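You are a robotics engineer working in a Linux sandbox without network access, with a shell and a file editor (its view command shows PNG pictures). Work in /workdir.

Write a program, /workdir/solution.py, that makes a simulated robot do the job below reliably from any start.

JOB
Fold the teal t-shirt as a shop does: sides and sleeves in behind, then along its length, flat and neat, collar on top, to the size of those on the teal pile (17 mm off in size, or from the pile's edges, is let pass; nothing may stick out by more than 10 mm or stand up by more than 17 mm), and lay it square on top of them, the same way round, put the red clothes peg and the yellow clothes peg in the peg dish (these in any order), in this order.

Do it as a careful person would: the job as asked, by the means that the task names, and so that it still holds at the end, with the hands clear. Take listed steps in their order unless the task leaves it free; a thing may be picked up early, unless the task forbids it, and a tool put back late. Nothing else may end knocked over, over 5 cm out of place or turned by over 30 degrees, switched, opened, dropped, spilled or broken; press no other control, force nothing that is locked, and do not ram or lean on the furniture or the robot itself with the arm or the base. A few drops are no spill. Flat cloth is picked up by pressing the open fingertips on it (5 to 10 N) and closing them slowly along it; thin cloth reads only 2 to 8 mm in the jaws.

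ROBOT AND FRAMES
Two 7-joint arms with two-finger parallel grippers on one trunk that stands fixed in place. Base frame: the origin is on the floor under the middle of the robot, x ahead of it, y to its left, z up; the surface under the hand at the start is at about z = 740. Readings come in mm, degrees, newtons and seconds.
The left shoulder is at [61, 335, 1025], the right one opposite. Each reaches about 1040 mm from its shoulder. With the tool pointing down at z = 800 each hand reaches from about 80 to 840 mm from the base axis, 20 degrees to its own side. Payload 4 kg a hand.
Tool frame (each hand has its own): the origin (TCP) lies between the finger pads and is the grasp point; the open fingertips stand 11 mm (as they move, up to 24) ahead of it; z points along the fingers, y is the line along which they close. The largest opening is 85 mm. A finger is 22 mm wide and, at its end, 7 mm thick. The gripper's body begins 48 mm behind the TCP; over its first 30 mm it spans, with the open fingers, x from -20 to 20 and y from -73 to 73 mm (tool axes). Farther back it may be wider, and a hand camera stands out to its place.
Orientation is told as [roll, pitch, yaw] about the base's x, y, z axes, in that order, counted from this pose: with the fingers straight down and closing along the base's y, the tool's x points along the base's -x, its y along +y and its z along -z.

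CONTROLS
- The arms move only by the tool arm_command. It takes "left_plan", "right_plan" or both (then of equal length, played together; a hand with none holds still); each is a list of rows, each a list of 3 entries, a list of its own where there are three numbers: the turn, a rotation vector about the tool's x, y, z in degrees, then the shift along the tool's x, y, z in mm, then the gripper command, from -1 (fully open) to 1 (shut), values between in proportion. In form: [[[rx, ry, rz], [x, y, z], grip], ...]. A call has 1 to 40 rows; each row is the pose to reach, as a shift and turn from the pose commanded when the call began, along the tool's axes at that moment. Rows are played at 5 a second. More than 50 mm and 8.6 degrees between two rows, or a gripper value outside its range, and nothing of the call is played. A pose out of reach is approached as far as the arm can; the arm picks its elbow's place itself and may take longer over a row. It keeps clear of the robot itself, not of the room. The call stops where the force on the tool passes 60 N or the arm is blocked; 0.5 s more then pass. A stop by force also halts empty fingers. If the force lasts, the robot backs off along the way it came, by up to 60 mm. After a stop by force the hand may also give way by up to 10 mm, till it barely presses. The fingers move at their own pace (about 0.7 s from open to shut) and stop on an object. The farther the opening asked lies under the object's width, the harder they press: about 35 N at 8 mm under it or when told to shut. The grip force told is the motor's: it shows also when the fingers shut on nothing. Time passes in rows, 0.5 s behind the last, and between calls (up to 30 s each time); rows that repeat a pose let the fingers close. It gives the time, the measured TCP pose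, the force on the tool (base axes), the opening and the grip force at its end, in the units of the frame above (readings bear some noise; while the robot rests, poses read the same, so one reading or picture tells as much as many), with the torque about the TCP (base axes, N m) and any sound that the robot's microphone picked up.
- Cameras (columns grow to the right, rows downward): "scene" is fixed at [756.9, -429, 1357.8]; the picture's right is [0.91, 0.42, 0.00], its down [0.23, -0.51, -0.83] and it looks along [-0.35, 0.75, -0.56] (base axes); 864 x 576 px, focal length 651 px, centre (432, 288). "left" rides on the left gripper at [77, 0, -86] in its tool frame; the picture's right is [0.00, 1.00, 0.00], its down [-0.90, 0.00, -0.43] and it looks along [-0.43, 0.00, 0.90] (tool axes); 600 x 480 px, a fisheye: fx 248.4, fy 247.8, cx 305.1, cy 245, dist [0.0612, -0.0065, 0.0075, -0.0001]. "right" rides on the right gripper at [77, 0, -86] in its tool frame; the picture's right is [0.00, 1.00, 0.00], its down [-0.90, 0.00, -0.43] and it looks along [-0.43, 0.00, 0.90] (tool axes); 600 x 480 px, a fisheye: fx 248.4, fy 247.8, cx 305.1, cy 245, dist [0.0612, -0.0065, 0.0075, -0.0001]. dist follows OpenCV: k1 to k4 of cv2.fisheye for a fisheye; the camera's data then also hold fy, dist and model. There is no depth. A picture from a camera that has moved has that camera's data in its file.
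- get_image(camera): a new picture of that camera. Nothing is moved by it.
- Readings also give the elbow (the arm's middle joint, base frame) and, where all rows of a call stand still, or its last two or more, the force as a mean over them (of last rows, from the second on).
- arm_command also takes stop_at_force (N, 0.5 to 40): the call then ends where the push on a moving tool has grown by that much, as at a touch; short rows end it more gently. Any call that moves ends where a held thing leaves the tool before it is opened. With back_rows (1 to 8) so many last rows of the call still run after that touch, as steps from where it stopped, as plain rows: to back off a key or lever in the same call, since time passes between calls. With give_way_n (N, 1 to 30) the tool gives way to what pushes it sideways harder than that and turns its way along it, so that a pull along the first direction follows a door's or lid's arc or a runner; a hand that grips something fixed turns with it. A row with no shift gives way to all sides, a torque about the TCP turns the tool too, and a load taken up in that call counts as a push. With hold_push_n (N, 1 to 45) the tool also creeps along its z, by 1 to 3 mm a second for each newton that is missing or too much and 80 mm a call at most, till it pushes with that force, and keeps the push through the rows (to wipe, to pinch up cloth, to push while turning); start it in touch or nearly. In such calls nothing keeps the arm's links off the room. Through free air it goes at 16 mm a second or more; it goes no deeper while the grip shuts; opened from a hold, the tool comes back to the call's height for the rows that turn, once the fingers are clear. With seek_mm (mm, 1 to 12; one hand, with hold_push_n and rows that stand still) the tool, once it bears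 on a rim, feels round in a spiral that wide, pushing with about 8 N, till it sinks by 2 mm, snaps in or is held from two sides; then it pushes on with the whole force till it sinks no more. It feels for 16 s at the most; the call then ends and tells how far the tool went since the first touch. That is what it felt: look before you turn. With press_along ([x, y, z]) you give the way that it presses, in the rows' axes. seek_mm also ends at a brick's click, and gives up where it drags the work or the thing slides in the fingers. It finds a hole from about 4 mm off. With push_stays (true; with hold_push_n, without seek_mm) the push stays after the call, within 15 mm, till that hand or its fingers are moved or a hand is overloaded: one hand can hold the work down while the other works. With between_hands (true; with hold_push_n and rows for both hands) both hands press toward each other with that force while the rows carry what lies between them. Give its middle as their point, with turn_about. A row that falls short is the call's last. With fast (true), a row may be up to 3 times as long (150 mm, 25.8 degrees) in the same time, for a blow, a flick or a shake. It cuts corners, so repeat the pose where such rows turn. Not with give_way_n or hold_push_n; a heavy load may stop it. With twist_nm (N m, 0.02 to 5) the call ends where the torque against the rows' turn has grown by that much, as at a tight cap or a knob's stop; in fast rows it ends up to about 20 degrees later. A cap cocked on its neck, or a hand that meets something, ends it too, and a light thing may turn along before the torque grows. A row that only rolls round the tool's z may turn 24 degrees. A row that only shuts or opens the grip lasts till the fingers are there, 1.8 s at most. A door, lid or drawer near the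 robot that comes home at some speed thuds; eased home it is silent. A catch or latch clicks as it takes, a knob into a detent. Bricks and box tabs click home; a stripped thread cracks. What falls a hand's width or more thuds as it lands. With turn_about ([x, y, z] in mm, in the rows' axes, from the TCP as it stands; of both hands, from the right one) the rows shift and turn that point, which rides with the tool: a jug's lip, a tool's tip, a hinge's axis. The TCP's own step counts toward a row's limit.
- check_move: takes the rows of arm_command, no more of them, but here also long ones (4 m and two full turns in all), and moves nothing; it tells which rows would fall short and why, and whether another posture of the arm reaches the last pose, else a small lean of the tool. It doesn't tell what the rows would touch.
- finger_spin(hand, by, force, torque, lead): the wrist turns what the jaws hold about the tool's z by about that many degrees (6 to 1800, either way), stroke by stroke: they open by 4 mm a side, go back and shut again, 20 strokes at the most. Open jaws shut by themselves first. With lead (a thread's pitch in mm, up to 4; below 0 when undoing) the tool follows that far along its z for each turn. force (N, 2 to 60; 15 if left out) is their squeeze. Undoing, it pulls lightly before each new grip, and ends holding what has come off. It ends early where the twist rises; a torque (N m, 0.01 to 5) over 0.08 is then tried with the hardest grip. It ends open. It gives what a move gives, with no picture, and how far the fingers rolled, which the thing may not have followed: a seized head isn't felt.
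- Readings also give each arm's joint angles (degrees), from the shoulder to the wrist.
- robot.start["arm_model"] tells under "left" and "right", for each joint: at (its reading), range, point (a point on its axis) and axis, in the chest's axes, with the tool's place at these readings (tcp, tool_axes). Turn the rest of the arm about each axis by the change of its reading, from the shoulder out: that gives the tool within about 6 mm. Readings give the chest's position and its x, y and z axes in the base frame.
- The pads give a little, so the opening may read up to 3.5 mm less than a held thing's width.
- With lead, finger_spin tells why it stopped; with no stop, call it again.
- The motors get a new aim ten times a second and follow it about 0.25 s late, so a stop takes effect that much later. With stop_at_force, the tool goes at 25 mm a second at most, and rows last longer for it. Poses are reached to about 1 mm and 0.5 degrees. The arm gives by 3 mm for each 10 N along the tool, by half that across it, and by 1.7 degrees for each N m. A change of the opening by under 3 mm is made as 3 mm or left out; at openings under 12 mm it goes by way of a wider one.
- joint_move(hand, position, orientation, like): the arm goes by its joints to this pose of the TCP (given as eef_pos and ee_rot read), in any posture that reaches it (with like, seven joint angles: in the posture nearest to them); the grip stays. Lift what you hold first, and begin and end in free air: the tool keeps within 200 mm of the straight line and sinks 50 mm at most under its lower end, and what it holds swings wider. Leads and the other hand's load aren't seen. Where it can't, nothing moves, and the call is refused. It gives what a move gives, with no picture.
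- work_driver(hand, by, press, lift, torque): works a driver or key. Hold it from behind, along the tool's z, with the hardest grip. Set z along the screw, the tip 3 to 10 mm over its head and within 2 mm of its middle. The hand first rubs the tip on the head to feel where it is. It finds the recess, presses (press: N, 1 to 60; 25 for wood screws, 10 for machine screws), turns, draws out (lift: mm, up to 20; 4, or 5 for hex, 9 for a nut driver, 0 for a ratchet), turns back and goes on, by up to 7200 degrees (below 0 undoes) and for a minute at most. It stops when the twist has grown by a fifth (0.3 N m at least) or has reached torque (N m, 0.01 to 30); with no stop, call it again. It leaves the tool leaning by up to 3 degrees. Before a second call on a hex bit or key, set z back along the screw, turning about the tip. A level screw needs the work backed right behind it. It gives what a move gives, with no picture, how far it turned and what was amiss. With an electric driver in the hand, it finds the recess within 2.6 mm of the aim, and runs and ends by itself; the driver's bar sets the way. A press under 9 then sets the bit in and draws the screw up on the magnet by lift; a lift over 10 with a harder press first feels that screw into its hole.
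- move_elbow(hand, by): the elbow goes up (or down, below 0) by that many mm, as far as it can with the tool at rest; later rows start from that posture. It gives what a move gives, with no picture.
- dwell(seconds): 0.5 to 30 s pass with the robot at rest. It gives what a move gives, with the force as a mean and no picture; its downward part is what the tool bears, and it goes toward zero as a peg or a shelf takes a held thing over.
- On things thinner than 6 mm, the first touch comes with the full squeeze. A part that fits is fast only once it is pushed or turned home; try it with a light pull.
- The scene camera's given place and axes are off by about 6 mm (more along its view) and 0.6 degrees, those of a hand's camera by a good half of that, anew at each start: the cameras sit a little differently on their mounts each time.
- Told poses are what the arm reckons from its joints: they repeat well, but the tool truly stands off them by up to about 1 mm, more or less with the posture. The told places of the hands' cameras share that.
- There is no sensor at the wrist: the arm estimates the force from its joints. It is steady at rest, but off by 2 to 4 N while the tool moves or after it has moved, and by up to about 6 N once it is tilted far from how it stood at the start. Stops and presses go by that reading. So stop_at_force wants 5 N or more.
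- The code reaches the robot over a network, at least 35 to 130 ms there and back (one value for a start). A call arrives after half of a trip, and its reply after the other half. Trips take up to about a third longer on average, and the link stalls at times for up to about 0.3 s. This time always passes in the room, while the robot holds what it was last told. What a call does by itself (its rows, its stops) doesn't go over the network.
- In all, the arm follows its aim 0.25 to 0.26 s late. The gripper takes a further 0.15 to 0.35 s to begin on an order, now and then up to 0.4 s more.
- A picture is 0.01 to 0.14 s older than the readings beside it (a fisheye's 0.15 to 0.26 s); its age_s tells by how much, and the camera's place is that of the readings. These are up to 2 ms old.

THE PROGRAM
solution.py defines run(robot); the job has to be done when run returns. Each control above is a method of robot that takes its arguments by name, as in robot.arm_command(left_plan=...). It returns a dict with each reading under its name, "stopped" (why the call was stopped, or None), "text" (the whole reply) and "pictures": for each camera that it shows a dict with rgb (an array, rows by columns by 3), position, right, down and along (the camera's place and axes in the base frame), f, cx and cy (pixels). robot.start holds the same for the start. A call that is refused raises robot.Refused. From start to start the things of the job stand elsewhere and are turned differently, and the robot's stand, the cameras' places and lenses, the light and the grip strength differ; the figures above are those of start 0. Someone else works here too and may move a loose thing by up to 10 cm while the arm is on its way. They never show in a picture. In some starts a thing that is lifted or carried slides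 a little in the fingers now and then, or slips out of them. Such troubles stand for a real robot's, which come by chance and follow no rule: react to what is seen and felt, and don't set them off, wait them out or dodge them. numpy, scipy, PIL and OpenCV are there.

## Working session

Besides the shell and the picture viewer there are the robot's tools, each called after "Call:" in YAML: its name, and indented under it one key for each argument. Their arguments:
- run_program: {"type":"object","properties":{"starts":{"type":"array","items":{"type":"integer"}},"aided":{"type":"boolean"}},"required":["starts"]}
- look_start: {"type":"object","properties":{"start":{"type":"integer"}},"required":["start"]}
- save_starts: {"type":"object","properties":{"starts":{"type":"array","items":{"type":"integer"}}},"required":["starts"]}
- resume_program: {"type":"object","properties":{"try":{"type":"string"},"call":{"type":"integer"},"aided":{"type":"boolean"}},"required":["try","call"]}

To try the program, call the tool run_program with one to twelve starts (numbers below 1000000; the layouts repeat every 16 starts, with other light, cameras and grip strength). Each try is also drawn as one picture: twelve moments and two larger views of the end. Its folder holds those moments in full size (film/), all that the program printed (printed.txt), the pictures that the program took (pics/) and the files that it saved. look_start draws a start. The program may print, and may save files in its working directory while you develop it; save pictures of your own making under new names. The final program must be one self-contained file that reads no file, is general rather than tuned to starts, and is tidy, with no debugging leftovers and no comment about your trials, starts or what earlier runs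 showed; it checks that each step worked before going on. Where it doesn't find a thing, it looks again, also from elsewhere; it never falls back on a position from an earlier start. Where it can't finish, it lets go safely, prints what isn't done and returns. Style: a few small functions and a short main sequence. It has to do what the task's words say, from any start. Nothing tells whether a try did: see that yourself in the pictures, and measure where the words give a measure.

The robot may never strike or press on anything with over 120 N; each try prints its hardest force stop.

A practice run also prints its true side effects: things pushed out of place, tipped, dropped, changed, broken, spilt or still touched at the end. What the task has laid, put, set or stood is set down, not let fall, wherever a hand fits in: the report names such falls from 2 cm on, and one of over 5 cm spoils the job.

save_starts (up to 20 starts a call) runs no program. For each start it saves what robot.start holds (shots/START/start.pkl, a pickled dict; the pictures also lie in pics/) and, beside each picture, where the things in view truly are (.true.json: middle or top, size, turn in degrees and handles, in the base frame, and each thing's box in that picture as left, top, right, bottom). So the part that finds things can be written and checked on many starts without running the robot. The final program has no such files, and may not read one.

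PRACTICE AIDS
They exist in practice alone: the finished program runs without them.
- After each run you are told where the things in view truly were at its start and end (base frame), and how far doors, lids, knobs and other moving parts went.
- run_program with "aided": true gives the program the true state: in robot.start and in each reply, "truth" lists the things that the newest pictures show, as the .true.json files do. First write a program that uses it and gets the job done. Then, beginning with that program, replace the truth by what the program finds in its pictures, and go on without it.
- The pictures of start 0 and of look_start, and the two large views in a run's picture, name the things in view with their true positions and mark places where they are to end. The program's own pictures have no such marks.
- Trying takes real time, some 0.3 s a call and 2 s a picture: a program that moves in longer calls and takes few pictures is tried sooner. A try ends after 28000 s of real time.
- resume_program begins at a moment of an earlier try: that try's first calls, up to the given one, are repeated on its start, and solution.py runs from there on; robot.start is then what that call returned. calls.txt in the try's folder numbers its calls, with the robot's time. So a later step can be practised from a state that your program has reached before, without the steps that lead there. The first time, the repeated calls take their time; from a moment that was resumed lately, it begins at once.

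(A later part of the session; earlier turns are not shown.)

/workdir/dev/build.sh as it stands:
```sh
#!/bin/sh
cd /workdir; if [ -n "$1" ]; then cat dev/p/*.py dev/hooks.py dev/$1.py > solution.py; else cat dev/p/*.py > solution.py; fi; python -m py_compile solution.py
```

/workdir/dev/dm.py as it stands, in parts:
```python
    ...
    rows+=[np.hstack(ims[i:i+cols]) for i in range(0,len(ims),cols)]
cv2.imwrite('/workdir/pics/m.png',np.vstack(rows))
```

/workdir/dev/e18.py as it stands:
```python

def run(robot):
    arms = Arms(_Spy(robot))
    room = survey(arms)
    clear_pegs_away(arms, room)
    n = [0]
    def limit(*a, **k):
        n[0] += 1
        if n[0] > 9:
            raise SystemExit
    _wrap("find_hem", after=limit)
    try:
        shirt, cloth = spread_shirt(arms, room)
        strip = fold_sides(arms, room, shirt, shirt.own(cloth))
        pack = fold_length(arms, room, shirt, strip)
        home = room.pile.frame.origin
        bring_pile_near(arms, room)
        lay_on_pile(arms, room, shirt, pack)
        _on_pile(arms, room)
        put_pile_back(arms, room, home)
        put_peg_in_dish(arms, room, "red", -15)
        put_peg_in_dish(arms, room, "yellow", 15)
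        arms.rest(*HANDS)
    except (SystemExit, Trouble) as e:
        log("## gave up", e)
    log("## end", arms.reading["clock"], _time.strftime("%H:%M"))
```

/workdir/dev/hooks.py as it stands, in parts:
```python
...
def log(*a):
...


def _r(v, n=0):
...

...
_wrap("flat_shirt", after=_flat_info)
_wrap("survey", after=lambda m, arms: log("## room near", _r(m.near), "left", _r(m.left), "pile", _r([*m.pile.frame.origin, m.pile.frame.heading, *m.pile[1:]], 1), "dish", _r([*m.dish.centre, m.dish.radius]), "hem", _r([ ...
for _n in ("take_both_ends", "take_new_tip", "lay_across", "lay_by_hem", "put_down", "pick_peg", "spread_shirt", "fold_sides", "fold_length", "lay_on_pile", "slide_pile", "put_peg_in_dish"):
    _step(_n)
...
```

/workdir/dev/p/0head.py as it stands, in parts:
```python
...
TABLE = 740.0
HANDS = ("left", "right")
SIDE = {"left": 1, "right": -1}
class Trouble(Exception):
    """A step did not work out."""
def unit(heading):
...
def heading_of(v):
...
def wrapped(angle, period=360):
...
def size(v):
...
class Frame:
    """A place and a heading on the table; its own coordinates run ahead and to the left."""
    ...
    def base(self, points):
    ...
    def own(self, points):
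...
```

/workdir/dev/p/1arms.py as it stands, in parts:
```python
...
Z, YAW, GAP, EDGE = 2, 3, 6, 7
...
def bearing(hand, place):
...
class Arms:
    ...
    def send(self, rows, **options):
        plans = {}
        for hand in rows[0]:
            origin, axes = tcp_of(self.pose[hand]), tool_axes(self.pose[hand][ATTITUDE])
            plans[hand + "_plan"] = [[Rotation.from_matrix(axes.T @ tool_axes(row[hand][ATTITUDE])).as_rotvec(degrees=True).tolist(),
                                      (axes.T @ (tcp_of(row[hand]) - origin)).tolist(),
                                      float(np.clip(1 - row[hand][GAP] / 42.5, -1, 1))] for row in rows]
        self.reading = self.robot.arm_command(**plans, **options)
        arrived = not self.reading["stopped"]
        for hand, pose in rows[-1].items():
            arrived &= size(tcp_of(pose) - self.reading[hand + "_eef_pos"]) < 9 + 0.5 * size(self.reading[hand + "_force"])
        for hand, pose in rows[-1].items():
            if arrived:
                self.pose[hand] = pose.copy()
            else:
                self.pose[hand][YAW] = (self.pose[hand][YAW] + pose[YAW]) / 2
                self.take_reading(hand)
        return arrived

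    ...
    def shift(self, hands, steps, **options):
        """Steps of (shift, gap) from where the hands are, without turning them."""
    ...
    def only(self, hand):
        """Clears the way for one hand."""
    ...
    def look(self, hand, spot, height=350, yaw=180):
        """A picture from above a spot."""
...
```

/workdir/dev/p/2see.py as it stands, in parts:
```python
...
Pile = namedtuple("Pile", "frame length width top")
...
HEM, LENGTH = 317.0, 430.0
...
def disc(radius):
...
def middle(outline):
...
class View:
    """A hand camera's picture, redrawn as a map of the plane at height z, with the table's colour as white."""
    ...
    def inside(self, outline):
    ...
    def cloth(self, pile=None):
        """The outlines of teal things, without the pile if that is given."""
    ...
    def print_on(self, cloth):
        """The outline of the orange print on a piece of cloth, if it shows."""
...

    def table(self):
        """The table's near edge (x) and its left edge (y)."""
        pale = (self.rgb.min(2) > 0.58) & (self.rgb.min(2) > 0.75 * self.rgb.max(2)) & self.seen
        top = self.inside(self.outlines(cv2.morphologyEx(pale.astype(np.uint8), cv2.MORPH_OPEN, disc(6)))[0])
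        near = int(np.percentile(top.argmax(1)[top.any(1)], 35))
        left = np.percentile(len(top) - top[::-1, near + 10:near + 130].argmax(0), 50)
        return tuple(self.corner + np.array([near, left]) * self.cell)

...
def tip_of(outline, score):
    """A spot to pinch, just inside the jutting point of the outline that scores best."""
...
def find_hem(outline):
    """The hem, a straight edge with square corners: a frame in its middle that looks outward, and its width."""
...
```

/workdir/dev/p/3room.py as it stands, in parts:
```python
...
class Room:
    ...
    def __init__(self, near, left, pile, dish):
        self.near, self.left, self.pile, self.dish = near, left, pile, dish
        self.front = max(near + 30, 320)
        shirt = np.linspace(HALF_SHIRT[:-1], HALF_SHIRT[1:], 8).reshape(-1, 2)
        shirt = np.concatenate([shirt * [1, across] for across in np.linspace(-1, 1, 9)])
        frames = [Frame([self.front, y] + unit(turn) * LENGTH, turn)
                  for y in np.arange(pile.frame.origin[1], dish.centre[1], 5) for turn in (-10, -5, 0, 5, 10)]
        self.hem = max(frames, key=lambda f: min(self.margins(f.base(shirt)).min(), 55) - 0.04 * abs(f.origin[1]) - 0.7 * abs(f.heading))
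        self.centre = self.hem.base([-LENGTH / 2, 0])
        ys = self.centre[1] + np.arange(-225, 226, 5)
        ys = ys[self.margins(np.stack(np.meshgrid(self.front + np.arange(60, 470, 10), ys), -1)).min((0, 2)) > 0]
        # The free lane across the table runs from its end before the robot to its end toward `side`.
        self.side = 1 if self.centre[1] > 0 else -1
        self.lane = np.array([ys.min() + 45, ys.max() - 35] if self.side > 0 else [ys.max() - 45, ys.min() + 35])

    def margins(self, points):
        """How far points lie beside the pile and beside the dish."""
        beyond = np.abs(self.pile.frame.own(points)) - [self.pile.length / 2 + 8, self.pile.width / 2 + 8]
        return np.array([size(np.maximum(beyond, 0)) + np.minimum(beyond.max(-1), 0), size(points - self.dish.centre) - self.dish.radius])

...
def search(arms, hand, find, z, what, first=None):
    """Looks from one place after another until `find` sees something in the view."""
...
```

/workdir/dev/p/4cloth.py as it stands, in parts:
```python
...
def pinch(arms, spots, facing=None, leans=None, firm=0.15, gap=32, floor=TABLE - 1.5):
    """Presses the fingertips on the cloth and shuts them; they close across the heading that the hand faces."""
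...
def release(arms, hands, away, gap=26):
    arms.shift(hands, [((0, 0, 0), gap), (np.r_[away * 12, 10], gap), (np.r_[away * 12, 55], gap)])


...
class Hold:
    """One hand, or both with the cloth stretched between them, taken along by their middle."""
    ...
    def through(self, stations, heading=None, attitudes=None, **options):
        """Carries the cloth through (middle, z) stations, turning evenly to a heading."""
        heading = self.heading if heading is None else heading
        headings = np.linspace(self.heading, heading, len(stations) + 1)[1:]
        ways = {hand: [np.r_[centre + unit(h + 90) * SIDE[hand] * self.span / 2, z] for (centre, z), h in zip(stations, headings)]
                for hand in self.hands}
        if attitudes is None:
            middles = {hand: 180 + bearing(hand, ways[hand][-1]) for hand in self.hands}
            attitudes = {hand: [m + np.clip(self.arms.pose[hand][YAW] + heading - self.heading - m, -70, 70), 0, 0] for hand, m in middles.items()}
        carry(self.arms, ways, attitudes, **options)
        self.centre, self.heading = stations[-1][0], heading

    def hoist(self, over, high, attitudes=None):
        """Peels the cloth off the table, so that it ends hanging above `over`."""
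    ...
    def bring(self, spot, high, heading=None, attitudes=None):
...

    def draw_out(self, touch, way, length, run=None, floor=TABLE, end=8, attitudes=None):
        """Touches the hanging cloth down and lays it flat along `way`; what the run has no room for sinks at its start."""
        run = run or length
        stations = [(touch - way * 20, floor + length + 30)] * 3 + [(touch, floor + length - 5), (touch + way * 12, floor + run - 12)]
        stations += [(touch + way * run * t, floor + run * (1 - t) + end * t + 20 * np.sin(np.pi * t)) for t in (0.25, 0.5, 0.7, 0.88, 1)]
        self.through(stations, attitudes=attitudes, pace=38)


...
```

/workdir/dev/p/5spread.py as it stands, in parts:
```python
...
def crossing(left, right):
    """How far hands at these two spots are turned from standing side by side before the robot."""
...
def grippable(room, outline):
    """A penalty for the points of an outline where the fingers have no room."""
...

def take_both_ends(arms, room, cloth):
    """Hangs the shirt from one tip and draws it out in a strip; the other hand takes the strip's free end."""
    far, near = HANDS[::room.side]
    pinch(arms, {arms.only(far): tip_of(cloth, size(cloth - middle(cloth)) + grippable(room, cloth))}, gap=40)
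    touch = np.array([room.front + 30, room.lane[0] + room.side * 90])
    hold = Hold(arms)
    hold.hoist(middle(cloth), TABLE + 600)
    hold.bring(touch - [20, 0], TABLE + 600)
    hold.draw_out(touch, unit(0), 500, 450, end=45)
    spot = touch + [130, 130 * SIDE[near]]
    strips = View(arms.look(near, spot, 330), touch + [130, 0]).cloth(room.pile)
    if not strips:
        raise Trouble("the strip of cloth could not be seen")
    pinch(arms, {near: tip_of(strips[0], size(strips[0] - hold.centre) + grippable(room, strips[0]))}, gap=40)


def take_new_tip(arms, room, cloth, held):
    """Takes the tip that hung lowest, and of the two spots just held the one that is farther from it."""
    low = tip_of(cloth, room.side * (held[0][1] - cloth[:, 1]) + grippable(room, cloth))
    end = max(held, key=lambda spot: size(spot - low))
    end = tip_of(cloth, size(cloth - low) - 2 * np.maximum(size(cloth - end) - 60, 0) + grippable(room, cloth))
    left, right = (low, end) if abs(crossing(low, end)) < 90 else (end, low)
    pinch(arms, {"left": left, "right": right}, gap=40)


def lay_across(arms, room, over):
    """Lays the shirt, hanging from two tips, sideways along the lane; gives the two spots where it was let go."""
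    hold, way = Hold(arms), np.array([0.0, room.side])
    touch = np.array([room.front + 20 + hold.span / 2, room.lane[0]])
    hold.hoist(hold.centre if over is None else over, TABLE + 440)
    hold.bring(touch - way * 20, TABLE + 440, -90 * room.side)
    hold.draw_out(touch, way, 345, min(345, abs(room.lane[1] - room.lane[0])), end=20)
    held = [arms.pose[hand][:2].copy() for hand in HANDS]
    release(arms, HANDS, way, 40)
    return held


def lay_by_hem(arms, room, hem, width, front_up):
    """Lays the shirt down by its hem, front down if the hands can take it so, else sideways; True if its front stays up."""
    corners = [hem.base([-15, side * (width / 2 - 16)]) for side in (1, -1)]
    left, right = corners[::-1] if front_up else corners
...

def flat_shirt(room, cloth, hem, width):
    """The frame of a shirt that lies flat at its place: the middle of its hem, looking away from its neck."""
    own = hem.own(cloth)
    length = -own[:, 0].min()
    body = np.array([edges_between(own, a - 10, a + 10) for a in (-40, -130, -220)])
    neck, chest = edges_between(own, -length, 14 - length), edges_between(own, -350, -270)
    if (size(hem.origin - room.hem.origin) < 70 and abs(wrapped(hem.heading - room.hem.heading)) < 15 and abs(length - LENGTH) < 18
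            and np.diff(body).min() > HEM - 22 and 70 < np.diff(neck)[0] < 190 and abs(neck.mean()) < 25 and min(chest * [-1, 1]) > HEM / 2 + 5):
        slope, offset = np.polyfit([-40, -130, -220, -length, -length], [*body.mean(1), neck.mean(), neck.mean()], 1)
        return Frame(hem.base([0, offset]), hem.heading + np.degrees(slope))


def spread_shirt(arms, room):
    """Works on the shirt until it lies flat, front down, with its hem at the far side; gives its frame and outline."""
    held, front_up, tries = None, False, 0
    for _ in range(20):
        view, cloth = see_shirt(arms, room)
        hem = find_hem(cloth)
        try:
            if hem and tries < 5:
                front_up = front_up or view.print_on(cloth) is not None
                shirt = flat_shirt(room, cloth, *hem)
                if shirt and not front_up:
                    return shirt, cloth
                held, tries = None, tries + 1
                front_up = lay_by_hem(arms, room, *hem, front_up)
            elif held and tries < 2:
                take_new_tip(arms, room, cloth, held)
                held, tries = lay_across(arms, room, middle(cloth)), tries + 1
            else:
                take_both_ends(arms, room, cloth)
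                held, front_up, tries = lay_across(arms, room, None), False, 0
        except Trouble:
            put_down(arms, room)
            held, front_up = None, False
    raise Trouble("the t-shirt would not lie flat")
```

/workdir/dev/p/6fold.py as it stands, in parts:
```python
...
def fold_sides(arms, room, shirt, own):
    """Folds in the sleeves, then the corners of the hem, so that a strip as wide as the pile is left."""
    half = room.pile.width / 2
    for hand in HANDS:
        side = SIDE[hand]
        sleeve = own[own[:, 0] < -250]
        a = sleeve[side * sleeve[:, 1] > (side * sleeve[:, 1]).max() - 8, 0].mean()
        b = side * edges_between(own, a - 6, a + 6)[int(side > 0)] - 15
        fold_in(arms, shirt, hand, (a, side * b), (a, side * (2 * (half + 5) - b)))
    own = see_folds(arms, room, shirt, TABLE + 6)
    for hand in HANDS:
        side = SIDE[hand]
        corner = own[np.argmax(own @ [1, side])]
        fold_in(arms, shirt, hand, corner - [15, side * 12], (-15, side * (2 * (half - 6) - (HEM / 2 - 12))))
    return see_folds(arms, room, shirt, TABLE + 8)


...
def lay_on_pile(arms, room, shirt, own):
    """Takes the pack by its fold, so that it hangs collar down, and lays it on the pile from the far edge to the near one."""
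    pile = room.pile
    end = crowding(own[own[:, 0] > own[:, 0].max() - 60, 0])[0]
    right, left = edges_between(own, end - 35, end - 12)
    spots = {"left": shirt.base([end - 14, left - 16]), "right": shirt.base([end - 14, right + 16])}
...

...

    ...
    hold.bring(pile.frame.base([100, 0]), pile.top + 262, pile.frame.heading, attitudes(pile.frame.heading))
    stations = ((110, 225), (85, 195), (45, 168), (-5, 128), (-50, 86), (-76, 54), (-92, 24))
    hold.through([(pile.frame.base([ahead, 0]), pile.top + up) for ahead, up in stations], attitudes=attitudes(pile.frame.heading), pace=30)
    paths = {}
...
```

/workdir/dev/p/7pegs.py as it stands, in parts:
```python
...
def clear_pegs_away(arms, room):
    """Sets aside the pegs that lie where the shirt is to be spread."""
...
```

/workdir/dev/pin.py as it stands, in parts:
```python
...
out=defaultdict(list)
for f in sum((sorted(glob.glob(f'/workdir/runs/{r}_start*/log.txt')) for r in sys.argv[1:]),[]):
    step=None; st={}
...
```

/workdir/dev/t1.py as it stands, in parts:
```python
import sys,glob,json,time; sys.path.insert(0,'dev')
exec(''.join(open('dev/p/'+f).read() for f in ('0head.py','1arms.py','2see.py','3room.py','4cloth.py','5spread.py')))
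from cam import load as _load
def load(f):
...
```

```bash
cd /workdir; python - <<'E'
def sub(f,a,b):
    p='dev/p/'+f; s=open(p).read(); assert s.count(a)==1,(f,a,s.count(a)); open(p,'w').write(s.replace(a,b))
sub('1arms.py','''                self.pose[hand][YAW] = (self.pose[hand][YAW] + pose[YAW]) / 2
''','''                self.pose[hand][YAW] = (self.pose[hand][YAW] + pose[YAW]) / 2
                self.pose[hand][GAP] = max(self.pose[hand][GAP], pose[GAP])
''')
s=open('dev/p/3room.py').read(); i=s.index("        ys = self.centre[1] + np.arange"); j=s.index("    def margins")
open('dev/p/3room.py','w').write(s[:i]+"        self.side = 1 if self.centre[1] > 0 else -1\n\n"+s[j:])
sub('4cloth.py',"-70, 70)","-110, 110)")
sub('4cloth.py','''    arms.shift(hands, [((0, 0, 0), gap), (np.r_[away * 12, 10], gap), (np.r_[away * 12, 55], gap)])
''','''    arms.shift(hands, [((0, 0, 0), gap)])
    arms.shift(hands, [(np.r_[away * 12, 10], gap), (np.r_[away * 12, 55], gap)])
''')
sub('4cloth.py','''    def draw_out(self, touch, way, length, run=None, floor=TABLE, end=8, attitudes=None):
''','''    def draw_out(self, touch, way, length, run=None, end=8, heading=None):
''')
sub('4cloth.py','''        stations = [(touch - way * 20, floor + length + 30)] * 3 + [(touch, floor + length - 5), (touch + way * 12, floor + run - 12)]
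        stations += [(touch + way * run * t, floor + run * (1 - t) + end * t + 20 * np.sin(np.pi * t)) for t in (0.25, 0.5, 0.7, 0.88, 1)]
        self.through(stations, attitudes=attitudes, pace=38)
''','''        stations = [(touch - way * 20, TABLE + length + 30)] * 3 + [(touch, TABLE + length - 5), (touch + way * 12, TABLE + run - 12)]
        stations += [(touch + way * run * t, TABLE + run * (1 - t) + end * t + 20 * np.sin(np.pi * t)) for t in (0.25, 0.5, 0.7, 0.88, 1)]
        self.through(stations, heading, pace=38)
''')
sub('2see.py','''    def table(self):''','''    def lettering_on(self, cloth):
        """Whether the line of lettering, which is wider than the print, shows on a piece of cloth."""
        pale = (cv2.erode(np.uint8(self.inside(cloth)), disc(int(12 / self.cell))) > 0) & ~self.teal & (self.rgb[..., 0] > 0.5)
        return pale.sum() > 20 and max(cv2.minAreaRect(np.float32(np.argwhere(pale)))[1]) * self.cell > 95

    def table(self):''')
s=open('dev/p/5spread.py').read(); i=s.index("def take_both_ends"); j=s.index("def flat_shirt")
s=s[:i]+'''def take_both_ends(arms, room, cloth):
    """Hangs the shirt from one tip and draws it out in a strip; the other hand takes the strip's free end."""
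    far, near = HANDS[::room.side]
    pinch(arms, {arms.only(far): tip_of(cloth, size(cloth - middle(cloth)) + grippable(room, cloth))}, gap=40)
    strip = Frame(room.centre, 22 * room.side)
    hold = Hold(arms)
    hold.hoist(middle(cloth), TABLE + 600)
    hold.bring(strip.base([-220, 0]), TABLE + 600)
    hold.draw_out(strip.base([-200, 0]), strip.ahead, 500, 450, end=45)
    strips = View(arms.look(near, strip.base([-70, 130 * SIDE[near]]), 330), strip.base([-70, 0])).cloth(room.pile)
    if not strips:
        raise Trouble("the strip of cloth could not be seen")
    pinch(arms, {near: tip_of(strips[0], size(strips[0] - hold.centre) + grippable(room, strips[0]))}, gap=40)


def take_new_tip(arms, room, cloth, held):
    """Takes the tip that hung lowest, and of the two spots just held the one that is farther from it."""
    low = tip_of(cloth, room.hem.own(cloth)[:, 0] + grippable(room, cloth))
    end = max(held, key=lambda spot: size(spot - low))
    end = tip_of(cloth, size(cloth - low) - 2 * np.maximum(size(cloth - end) - 60, 0) + grippable(room, cloth))
    left, right = (low, end) if abs(crossing(low, end)) < 90 else (end, low)
    pinch(arms, {"left": left, "right": right}, gap=40)


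def lay_by_tips(arms, room, over=None):
    """Lays the shirt, hanging from two tips, toward the robot; gives the two spots where it was let go."""
    hold = Hold(arms)
    hold.hoist(hold.centre if over is None else over, TABLE + 470)
    hold.bring(room.hem.base([10, 0]), TABLE + 470, room.hem.heading)
    hold.draw_out(room.hem.base([-10, 0]), -room.hem.ahead, 375, end=20)
    held = [arms.pose[hand][:2].copy() for hand in HANDS]
    release(arms, HANDS, -room.hem.ahead, 40)
    return held


def lay_by_hem(arms, room, hem, width, front_up):
    """Lays the shirt down by its hem: front down if the hands can take it so, else sideways and front up. True for the latter."""
    left, right = (hem.base([-13, side * (width / 2 - 16)]) for side in ((-1, 1) if front_up else (1, -1)))
    sideways = abs(crossing(left, right)) > 108
    if sideways:
        left, right = right, left
    spots, heading = {"left": left, "right": right}, 90 * -room.side if sideways else room.hem.heading
    if front_up == sideways:
        turn = heading - wrapped(heading_of(left - right) - 90)
        pinch(arms, spots, {hand: bearing(hand, spot) - turn / 2 for hand, spot in spots.items()}, gap=30)
    else:
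        pinch(arms, spots, dict.fromkeys(HANDS, wrapped(hem.heading + 90, 180)), firm=1, gap=32)
    hold, way = Hold(arms, (width + HEM) / 2 - 32), unit(heading)
    hold.hoist(hem.base([-200, 0]), TABLE + 530)
    if sideways:
        hold.bring(room.centre + [30, 0] - way * 130, TABLE + 530, heading * 0.6)
        hold.draw_out(room.centre + [30, 0] - way * 110, way, LENGTH - 15, 240, heading=heading)
    else:
        hold.bring(room.hem.base([-LENGTH - 20, 0]), TABLE + 530, heading)
        hold.draw_out(room.hem.base([-LENGTH, 0]), way, LENGTH - 15)
    release(arms, HANDS, way, 30)
    return sideways


'''+s[j:]
s=s.replace("front_up = front_up or view.print_on(cloth) is not None","front_up = front_up or view.lettering_on(cloth)")
s=s.replace("lay_across(arms, room, None)","lay_by_tips(arms, room)").replace("lay_across(","lay_by_tips(")
open('dev/p/5spread.py','w').write(s)
sub('6fold.py',"2 * (half + 5) - b","2 * (half + 12) - b")
sub('6fold.py',"2 * (half - 6) - (HEM / 2 - 12)","2 * half - (HEM / 2 - 12)")
sub('6fold.py',"stations = ((110, 225), (85, 195), (45, 168), (-5, 128), (-50, 86), (-76, 54), (-92, 24))","stations = ((118, 225), (98, 195), (60, 168), (12, 128), (-32, 86), (-58, 54), (-74, 24))")
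s=open('dev/hooks.py').read().replace('"lay_across"','"lay_by_tips"').replace(''', "lane", _r(m.lane)''','')
open('dev/hooks.py','w').write(s)
E
sed -n 1,25p dev/t1.py | cut -c1-170
```

```text
import sys,glob,json,time; sys.path.insert(0,'dev')
exec(''.join(open('dev/p/'+f).read() for f in ('0head.py','1arms.py','2see.py','3room.py','4cloth.py','5spread.py')))
from cam import load as _load
def load(f):
    p=_load(f)
    for k in ('position','right','down','along','dist'):
        if k in p: p[k]=np.array(p[k])
    return p
def R(v,n=0): return np.round(v,n).tolist() if n else np.round(v).astype(int).tolist()
if __name__=='__main__':
  PT={0:(571,-325,-113),1:(616,-579,-71),2:(667,-279,-92),3:(601,-460,-88),4:(444,-521,-103),5:(426,-359,-116),6:(554,-492,-86),7:(453,-368,-96),8:(612,-251,-95),12:(595,
  for i in range(16):
    fs=[f for f in sorted(glob.glob(f'runs/02[34]_start{i}/pics/*.png')) if '/000_' not in f]
    P=[load(f) for f in fs]
    th=json.load(open(f'shots/{i}/pics/000_scene.true.json'))['things']
    pegs=[t for t in th if t['name']=='clothes peg']; dish=[t for t in th if t['name']=='dish'][0]['top'][:2]
    v=View(P[0],(550,250),TABLE+10,450)
    def perr(fr):
        t=min(pegs,key=lambda t:size(fr.origin-t['centre'][:2])); return R(np.r_[fr.origin-t['centre'][:2],wrapped(fr.heading-t['yaw'],180)])
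    d=View(P[0],(550,250),DISH_RIM,450).dish()
    s=f"{i} table {R(View(P[0],(550,250),TABLE,450).table())} dish {d and R(np.r_[d.centre-dish,d.radius])} pegs {[[perr(f) for f in v.pegs(c)] for c in PEG_HUES]}"
    p=pile_in(View(P[1],(550,-420),802,450),802)
    s+=f" pile0 {p and R(np.r_[p.frame.origin-PT.get(i,(0,0,-90))[:2],p.frame.heading-PT.get(i,(0,0,-90))[2]-90,p.length,p.width])}"
    if len(P)>2:
        p=pile_in(View(P[2],PT[i][:2],802,200,1.0),802)
```

```bash
cd /workdir; cat > dev/t2.py <<'E'
exec(open('dev/t1.py').read().split("if __name__")[0])
import re
ims=[]
for d in sorted(glob.glob('runs/025_start*')+glob.glob('runs/027_start*')):
    m=re.search(r'pile \[(.*?)\].*hem \[(.*?)\]',open(d+'/log.txt').read()); p=eval(m[1]); h=eval(m[2])
    pile=Pile(Frame(p[:2],p[2]),*p[3:])
    for f in sorted(glob.glob(d+'/pics/*_right.png'))[6:]:
        P=load(f)
        if P['position'][2]<1180: continue
        v=View(P,(h[0]-215,h[1]),744,330); c=v.cloth(pile)
        if not c: continue
        hem=find_hem(c[0])
        if not hem: continue
        pale=(cv2.erode(np.uint8(v.inside(c[0])),disc(6))>0)&~v.teal&(v.rgb[...,0]>0.5)
        im=np.uint8(np.clip(v.rgb*225,0,255))[...,::-1].transpose(1,0,2)[::-1,::-1]; im=cv2.resize(im,(130,130),interpolation=cv2.INTER_AREA)
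        cv2.putText(im,'%s %d'%('FRONT' if v.lettering_on(c[0]) else '-',pale.sum()),(2,14),0,0.45,(0,0,255),1); ims.append(im)
while len(ims)%12: ims.append(ims[0]*0)
cv2.imwrite('pics/m.png',np.vstack([np.hstack(ims[i:i+12]) for i in range(0,len(ims),12)]))
E
python dev/t2.py
```

```text
(no output)
```

View /workdir/pics/m.png

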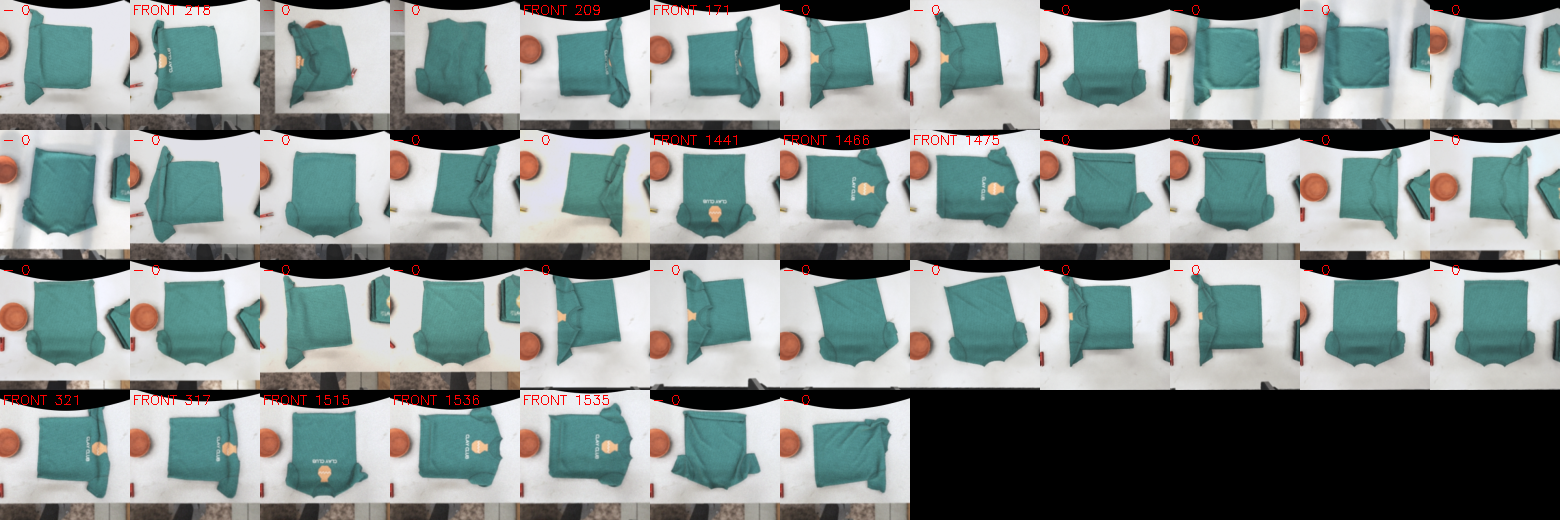

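```bash
cd /workdir; python - <<'E'
s=open('dev/e18.py').read()
s=s.replace('''    clear_pegs_away(arms, room)
''','''    clear_pegs_away(arms, room)
    variant = "drag" if any(size(room.pile.frame.origin - p) < 25 for p in ((571, -325), (444, -521), (488, -633))) else "sink"
    log("## variant", variant)
    plain = Hold.draw_out
    def draw_out(self, touch, way, length, run=None, end=8, heading=None):
        if run is None and length == LENGTH - 15:
            if variant == "sink":
                return plain(self, touch + way * 80, way, length, length - 80, end, heading)
            touch = touch - way * 100
            stations = [(touch - way * 10, TABLE + length + 30)] * 3 + [(touch, TABLE + length - 5), (touch + way * 12, TABLE + length - 40)]
            stations += [(touch + way * (length + 100) * t, TABLE + length * (1 - t) * 0.9 + end * t) for t in (0.25, 0.5, 0.7, 0.88, 1)]
            return self.through(stations, heading, pace=38)
        return plain(self, touch, way, length, run, end, heading)
    Hold.draw_out = draw_out
''').replace("n[0] > 9","n[0] > 8")
open('dev/e19.py','w').write(s)
E
dev/build.sh e19; python dev/lint.py
cat > dev/sum.py <<'E'
import sys,re,glob
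run=sys.argv[1]
for k in sys.argv[2].split(','):
    out=[]
    for l in open(f'/workdir/runs/{run}_start{k}/log.txt'):
        l=l.strip()
        if l.startswith('>'):
            m=re.search(r'(left|right) hand.*?(meet the other|joint [\d, ]+ at|held thing|blocked|force)',l); out.append('!'+(m[1][0]+':'+m[2] if m else l[:50]))
        elif l.startswith('## '):
            w=l.split()
            if w[1] in('take_both_ends','take_new_tip','lay_by_hem','put_down','slide_pile','joint_move','fold_sides','fold_length','lay_on_pile'): out.append(w[1].replace('take_','').replace('lay_by_','')+('@'+w[4] if len(w)>4 and w[1] in('lay_by_hem','fold_sides','fold_length','lay_on_pile') else ''))
            elif w[1] in('variant','gave','end'): out.append(' '.join(w[1:]))
            elif w[1]=='TROUBLE' and w[3] not in('carry','pinch'): out.append('T:'+w[3]+':'+' '.join(w[5:8]))
            elif w[1]=='flat': out.append('flat' if w[2]=='True' else 'hem%s'%w[4])
    print(k,' '.join(out))
E
```

```text
undefined set()
unused ['depth_in']
```

Call:
run_program:
  starts: [0,1,4,9,11,13,14,8]
  aided: true

```text
start 0: the program ran to its end; ended at 381 s after 146 calls; force stops 0; side effects: none; picture: runs/028_start0/film.png
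truly, at the start (base frame, mm): teal t-shirt middle [601.0, -22.0, 766.0], its own corners (two of the hem, then the upper outer ends) [[615.0, -34.0, 741.0], [604.0, 31.0, 741.0], [597.0, 73.0, 745.0], [636.0, -114.0, 741.0]], the middle of its top edge [642.0, 86.0, 741.0], 24% lying open; clothes peg middle [497.0, 387.0, 747.0], turned -79.0 degrees; dish top [694.0, 419.0, 747.0], turned -52.0 degrees; clothes peg middle [419.0, 441.0, 747.0], turned 128.0 degrees
truly, at the end (base frame, mm): teal t-shirt middle [544.0, -310.0, 816.0], its own corners (two of the hem, then the upper outer ends) [[656.0, -295.0, 813.0], [597.0, -413.0, 808.0], [568.0, -365.0, 807.0], [594.0, -302.0, 816.0]], the middle of its top edge [651.0, -353.0, 804.0], 30% lying open; clothes peg middle [691.0, 403.0, 754.0], turned -3.0 degrees; dish top [694.0, 419.0, 747.0], turned -52.0 degrees; clothes peg middle [695.0, 432.0, 754.0], turned -178.0 degrees; folded teal t-shirt middle [571.0, -325.0, 792.0], turned -113.0 degrees; folded teal t-shirt middle [576.0, -321.0, 771.0], turned -112.0 degrees; folded teal t-shirt middle [568.0, -323.0, 750.0], turned -115.0 degrees; peg dish middle [694.0, 419.0, 761.0], turned -52.0 degrees

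start 1: the program ran to its end; ended at 382 s after 139 calls; force stops 0; side effects: none; picture: runs/028_start1/film.png
truly, at the start (base frame, mm): teal t-shirt middle [646.0, -252.0, 766.0], its own corners (two of the hem, then the upper outer ends) [[665.0, -251.0, 741.0], [611.0, -212.0, 741.0], [576.0, -188.0, 745.0], [736.0, -292.0, 741.0]], the middle of its top edge [599.0, -147.0, 741.0], 24% lying open; clothes peg middle [550.0, -60.0, 747.0], turned -25.0 degrees; dish top [741.0, 118.0, 747.0], turned -108.0 degrees; clothes peg middle [525.0, 164.0, 747.0], turned -98.0 degrees; peg dish middle [741.0, 118.0, 761.0], turned -108.0 degrees; folded teal t-shirt middle [616.0, -579.0, 792.0], turned -71.0 degrees; folded teal t-shirt middle [620.0, -574.0, 771.0], turned -70.0 degrees; folded teal t-shirt middle [617.0, -580.0, 750.0], turned -73.0 degrees
truly, at the end (base frame, mm): teal t-shirt middle [521.0, -176.0, 747.0], its own corners (two of the hem, then the upper outer ends) [[710.0, -355.0, 742.0], [735.0, -41.0, 750.0], [416.0, 57.0, 752.0], [422.0, -386.0, 757.0]], the middle of its top edge [509.0, -159.0, 746.0], 71% lying open; clothes peg middle [630.0, 212.0, 747.0], turned 0.0 degrees; dish top [741.0, 118.0, 747.0], turned -108.0 degrees; clothes peg middle [525.0, 164.0, 747.0], turned -98.0 degrees

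start 4: the program ran to its end; ended at 394 s after 160 calls; force stops 0; side effects: none; picture: runs/028_start4/film.png
truly, at the start (base frame, mm): teal t-shirt middle [549.0, -172.0, 766.0], its own corners (two of the hem, then the upper outer ends) [[568.0, -171.0, 741.0], [516.0, -130.0, 741.0], [483.0, -104.0, 745.0], [638.0, -216.0, 741.0]], the middle of its top edge [507.0, -65.0, 741.0], 24% lying open; clothes peg middle [395.0, 103.0, 747.0], turned 13.0 degrees; dish top [608.0, 227.0, 747.0], turned -107.0 degrees; clothes peg middle [408.0, 193.0, 747.0], turned 41.0 degrees; peg dish middle [608.0, 227.0, 761.0], turned -107.0 degrees
truly, at the end (base frame, mm): teal t-shirt middle [424.0, -53.0, 752.0], its own corners (two of the hem, then the upper outer ends) [[382.0, 184.0, 745.0], [554.0, -9.0, 743.0], [372.0, -282.0, 754.0], [498.0, 103.0, 743.0]], the middle of its top edge [492.0, -153.0, 742.0], 40% lying open; clothes peg middle [364.0, 300.0, 747.0], turned 0.0 degrees; dish top [608.0, 227.0, 747.0], turned -107.0 degrees; clothes peg middle [472.0, 290.0, 747.0], turned 0.0 degrees; peg dish middle [608.0, 227.0, 761.0], turned -107.0 degrees

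start 9: the program ran to its end; ended at 502 s after 194 calls; force stops 0; side effects: sh pile was pushed out of place; sh tee is still touched; picture: runs/028_start9/film.png
truly, at the start (base frame, mm): teal t-shirt middle [614.0, -313.0, 766.0], its own corners (two of the hem, then the upper outer ends) [[630.0, -324.0, 741.0], [610.0, -260.0, 741.0], [597.0, -220.0, 745.0], [662.0, -400.0, 741.0]], the middle of its top edge [639.0, -201.0, 741.0], 24% lying open; clothes peg middle [472.0, -68.0, 747.0], turned 143.0 degrees; dish top [652.0, 130.0, 747.0], turned -69.0 degrees; clothes peg middle [524.0, 135.0, 747.0], turned -99.0 degrees; peg dish middle [652.0, 130.0, 761.0], turned -69.0 degrees
truly, at the end (base frame, mm): teal t-shirt middle [522.0, -165.0, 764.0], its own corners (two of the hem, then the upper outer ends) [[421.0, -122.0, 747.0], [437.0, -225.0, 746.0], [476.0, -180.0, 759.0], [516.0, -130.0, 756.0]], the middle of its top edge [416.0, -176.0, 742.0], 25% lying open; clothes peg middle [418.0, 176.0, 747.0], turned 180.0 degrees; dish top [652.0, 130.0, 747.0], turned -69.0 degrees; clothes peg middle [529.0, 216.0, 747.0], turned 0.0 degrees; folded teal t-shirt middle [601.0, -363.0, 792.0], turned -121.0 degrees; folded teal t-shirt middle [600.0, -360.0, 771.0], turned -112.0 degrees; folded teal t-shirt middle [603.0, -352.0, 750.0], turned -113.0 degrees; peg dish middle [652.0, 130.0, 761.0], turned -69.0 degrees

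start 11: the program ran to its end; ended at 372 s after 121 calls; force stops 0; side effects: none; picture: runs/028_start11/film.png
truly, at the start (base frame, mm): teal t-shirt middle [425.0, -211.0, 766.0], its own corners (two of the hem, then the upper outer ends) [[443.0, -214.0, 741.0], [400.0, -163.0, 741.0], [372.0, -132.0, 745.0], [503.0, -271.0, 741.0]], the middle of its top edge [404.0, -98.0, 741.0], 24% lying open; clothes peg middle [279.0, 66.0, 747.0], turned -66.0 degrees; dish top [484.0, 90.0, 747.0], turned -106.0 degrees; clothes peg middle [384.0, 235.0, 747.0], turned -26.0 degrees; peg dish middle [484.0, 90.0, 761.0], turned -106.0 degrees
truly, at the end (base frame, mm): teal t-shirt middle [474.0, -235.0, 746.0], its own corners (two of the hem, then the upper outer ends) [[659.0, -414.0, 742.0], [705.0, -120.0, 753.0], [396.0, -20.0, 743.0], [368.0, -451.0, 755.0]], the middle of its top edge [426.0, -203.0, 746.0], 77% lying open; clothes peg middle [279.0, 66.0, 747.0], turned -66.0 degrees; dish top [484.0, 90.0, 747.0], turned -106.0 degrees; clothes peg middle [384.0, 235.0, 747.0], turned -26.0 degrees

start 13: the program ran to its end; ended at 392 s after 145 calls; force stops 0; side effects: none; picture: runs/028_start13/film.png
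truly, at the start (base frame, mm): teal t-shirt middle [448.0, -93.0, 766.0], its own corners (two of the hem, then the upper outer ends) [[466.0, -101.0, 741.0], [435.0, -42.0, 741.0], [414.0, -5.0, 745.0], [511.0, -170.0, 741.0]], the middle of its top edge [453.0, 21.0, 741.0], 24% lying open; clothes peg middle [454.0, 168.0, 747.0], turned -66.0 degrees; dish top [575.0, 176.0, 747.0], turned -102.0 degrees; clothes peg middle [517.0, 357.0, 747.0], turned 8.0 degrees; peg dish middle [575.0, 176.0, 761.0], turned -102.0 degrees; folded teal t-shirt middle [547.0, -396.0, 792.0], turned -63.0 degrees; folded teal t-shirt middle [549.0, -394.0, 771.0], turned -62.0 degrees; folded teal t-shirt middle [548.0, -402.0, 750.0], turned -64.0 degrees
truly, at the end (base frame, mm): teal t-shirt middle [538.0, -75.0, 745.0], its own corners (two of the hem, then the upper outer ends) [[760.0, -217.0, 742.0], [753.0, 78.0, 742.0], [436.0, 84.0, 741.0], [458.0, -236.0, 741.0]], the middle of its top edge [347.0, -73.0, 744.0], 90% lying open; clothes peg middle [443.0, 250.0, 747.0], turned 1.0 degrees; dish top [575.0, 176.0, 747.0], turned -102.0 degrees; clothes peg middle [517.0, 357.0, 747.0], turned 8.0 degrees; peg dish middle [575.0, 176.0, 761.0], turned -102.0 degrees

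start 14: the program ran to its end; ended at 399 s after 157 calls; force stops 0; side effects: none; picture: runs/028_start14/film.png
truly, at the start (base frame, mm): teal t-shirt middle [531.0, -285.0, 766.0], its own corners (two of the hem, then the upper outer ends) [[549.0, -290.0, 741.0], [509.0, -236.0, 741.0], [484.0, -203.0, 745.0], [604.0, -351.0, 741.0]], the middle of its top edge [518.0, -171.0, 741.0], 24% lying open; clothes peg middle [537.0, -11.0, 747.0], turned -150.0 degrees; dish top [623.0, 127.0, 747.0], turned -55.0 degrees; clothes peg middle [300.0, 86.0, 747.0], turned 128.0 degrees; peg dish middle [623.0, 127.0, 761.0], turned -55.0 degrees; folded teal t-shirt middle [488.0, -633.0, 792.0], turned -94.0 degrees
truly, at the end (base frame, mm): teal t-shirt middle [473.0, -158.0, 747.0], its own corners (two of the hem, then the upper outer ends) [[653.0, -354.0, 742.0], [704.0, -48.0, 753.0], [389.0, 54.0, 761.0], [357.0, -357.0, 758.0]], the middle of its top edge [437.0, -129.0, 760.0], 76% lying open; clothes peg middle [475.0, 165.0, 747.0], turned -180.0 degrees; dish top [623.0, 127.0, 747.0], turned -55.0 degrees; clothes peg middle [316.0, 165.0, 747.0], turned 180.0 degrees

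start 8: the program ran to its end; ended at 382 s after 145 calls; force stops 0; side effects: none; picture: runs/028_start8/film.png
truly, at the start (base frame, mm): teal t-shirt middle [532.0, -43.0, 766.0], its own corners (two of the hem, then the upper outer ends) [[550.0, -50.0, 741.0], [516.0, 8.0, 741.0], [493.0, 43.0, 745.0], [599.0, -116.0, 741.0]], the middle of its top edge [531.0, 72.0, 741.0], 24% lying open; clothes peg middle [421.0, 323.0, 747.0], turned 107.0 degrees; dish top [653.0, 372.0, 747.0], turned -75.0 degrees; clothes peg middle [449.0, 419.0, 747.0], turned 172.0 degrees; folded teal t-shirt middle [612.0, -251.0, 792.0], turned -95.0 degrees
truly, at the end (base frame, mm): teal t-shirt middle [408.0, 74.0, 750.0], its own corners (two of the hem, then the upper outer ends) [[377.0, 343.0, 742.0], [553.0, 133.0, 753.0], [335.0, -90.0, 753.0], [557.0, 103.0, 749.0]], the middle of its top edge [405.0, -82.0, 742.0], 47% lying open; clothes peg middle [347.0, 465.0, 747.0], turned 180.0 degrees; dish top [653.0, 372.0, 747.0], turned -75.0 degrees; clothes peg middle [449.0, 419.0, 747.0], turned 172.0 degrees; peg dish middle [653.0, 372.0, 761.0], turned -75.0 degrees
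```

```bash
cd /workdir && python dev/sum.py 028 0,1,4,8,9,11,13,14 | cut -c1-900; wc -l dev/p/*
```

```text
0 variant drag both_ends new_tip new_tip hem325 hem@63 flat fold_sides@73 fold_length@101 lay_on_pile@109 end 380.9 22:56
1 variant sink both_ends new_tip new_tip hem340 hem@78 hem410 hem@90 hem360 hem@100 both_ends new_tip gave up end 381.8 22:58
4 variant drag both_ends new_tip new_tip hem332 hem@94 both_ends new_tip new_tip both_ends gave up end 393.7 22:59
8 variant sink both_ends new_tip new_tip both_ends new_tip new_tip hem325 hem@117 both_ends gave up end 381.6 22:59
9 variant sink both_ends new_tip new_tip hem312 hem@94 both_ends hem336 hem@123 flat fold_sides@135 fold_length@163 slide_pile slide_pile lay_on_pile@191 !r:held thing T:lay_on_pile:cloth was lost gave up the cloth was lost or an arm was stopped end 501.7 23:01
11 variant drag both_ends new_tip hem309 hem@52 flat hem@64 hem340 hem@74 hem411 hem@84 both_ends new_tip gave up end 371.9 22:58
13 joint_move variant sink both_ends new_tip new_tip both_ends new_tip new_tip both_ends hem333 hem@133 gave up end 391.9 23:01
14 variant drag both_ends new_tip new_tip hem339 hem@94 joint_move flat hem@108 hem342 hem@118 both_ends new_tip gave up end 398.9 22:57
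   48 dev/p/0head.py
  196 dev/p/1arms.py
  199 dev/p/2see.py
   83 dev/p/3room.py
  115 dev/p/4cloth.py
  109 dev/p/5spread.py
  113 dev/p/6fold.py
   77 dev/p/7pegs.py
  940 total
```

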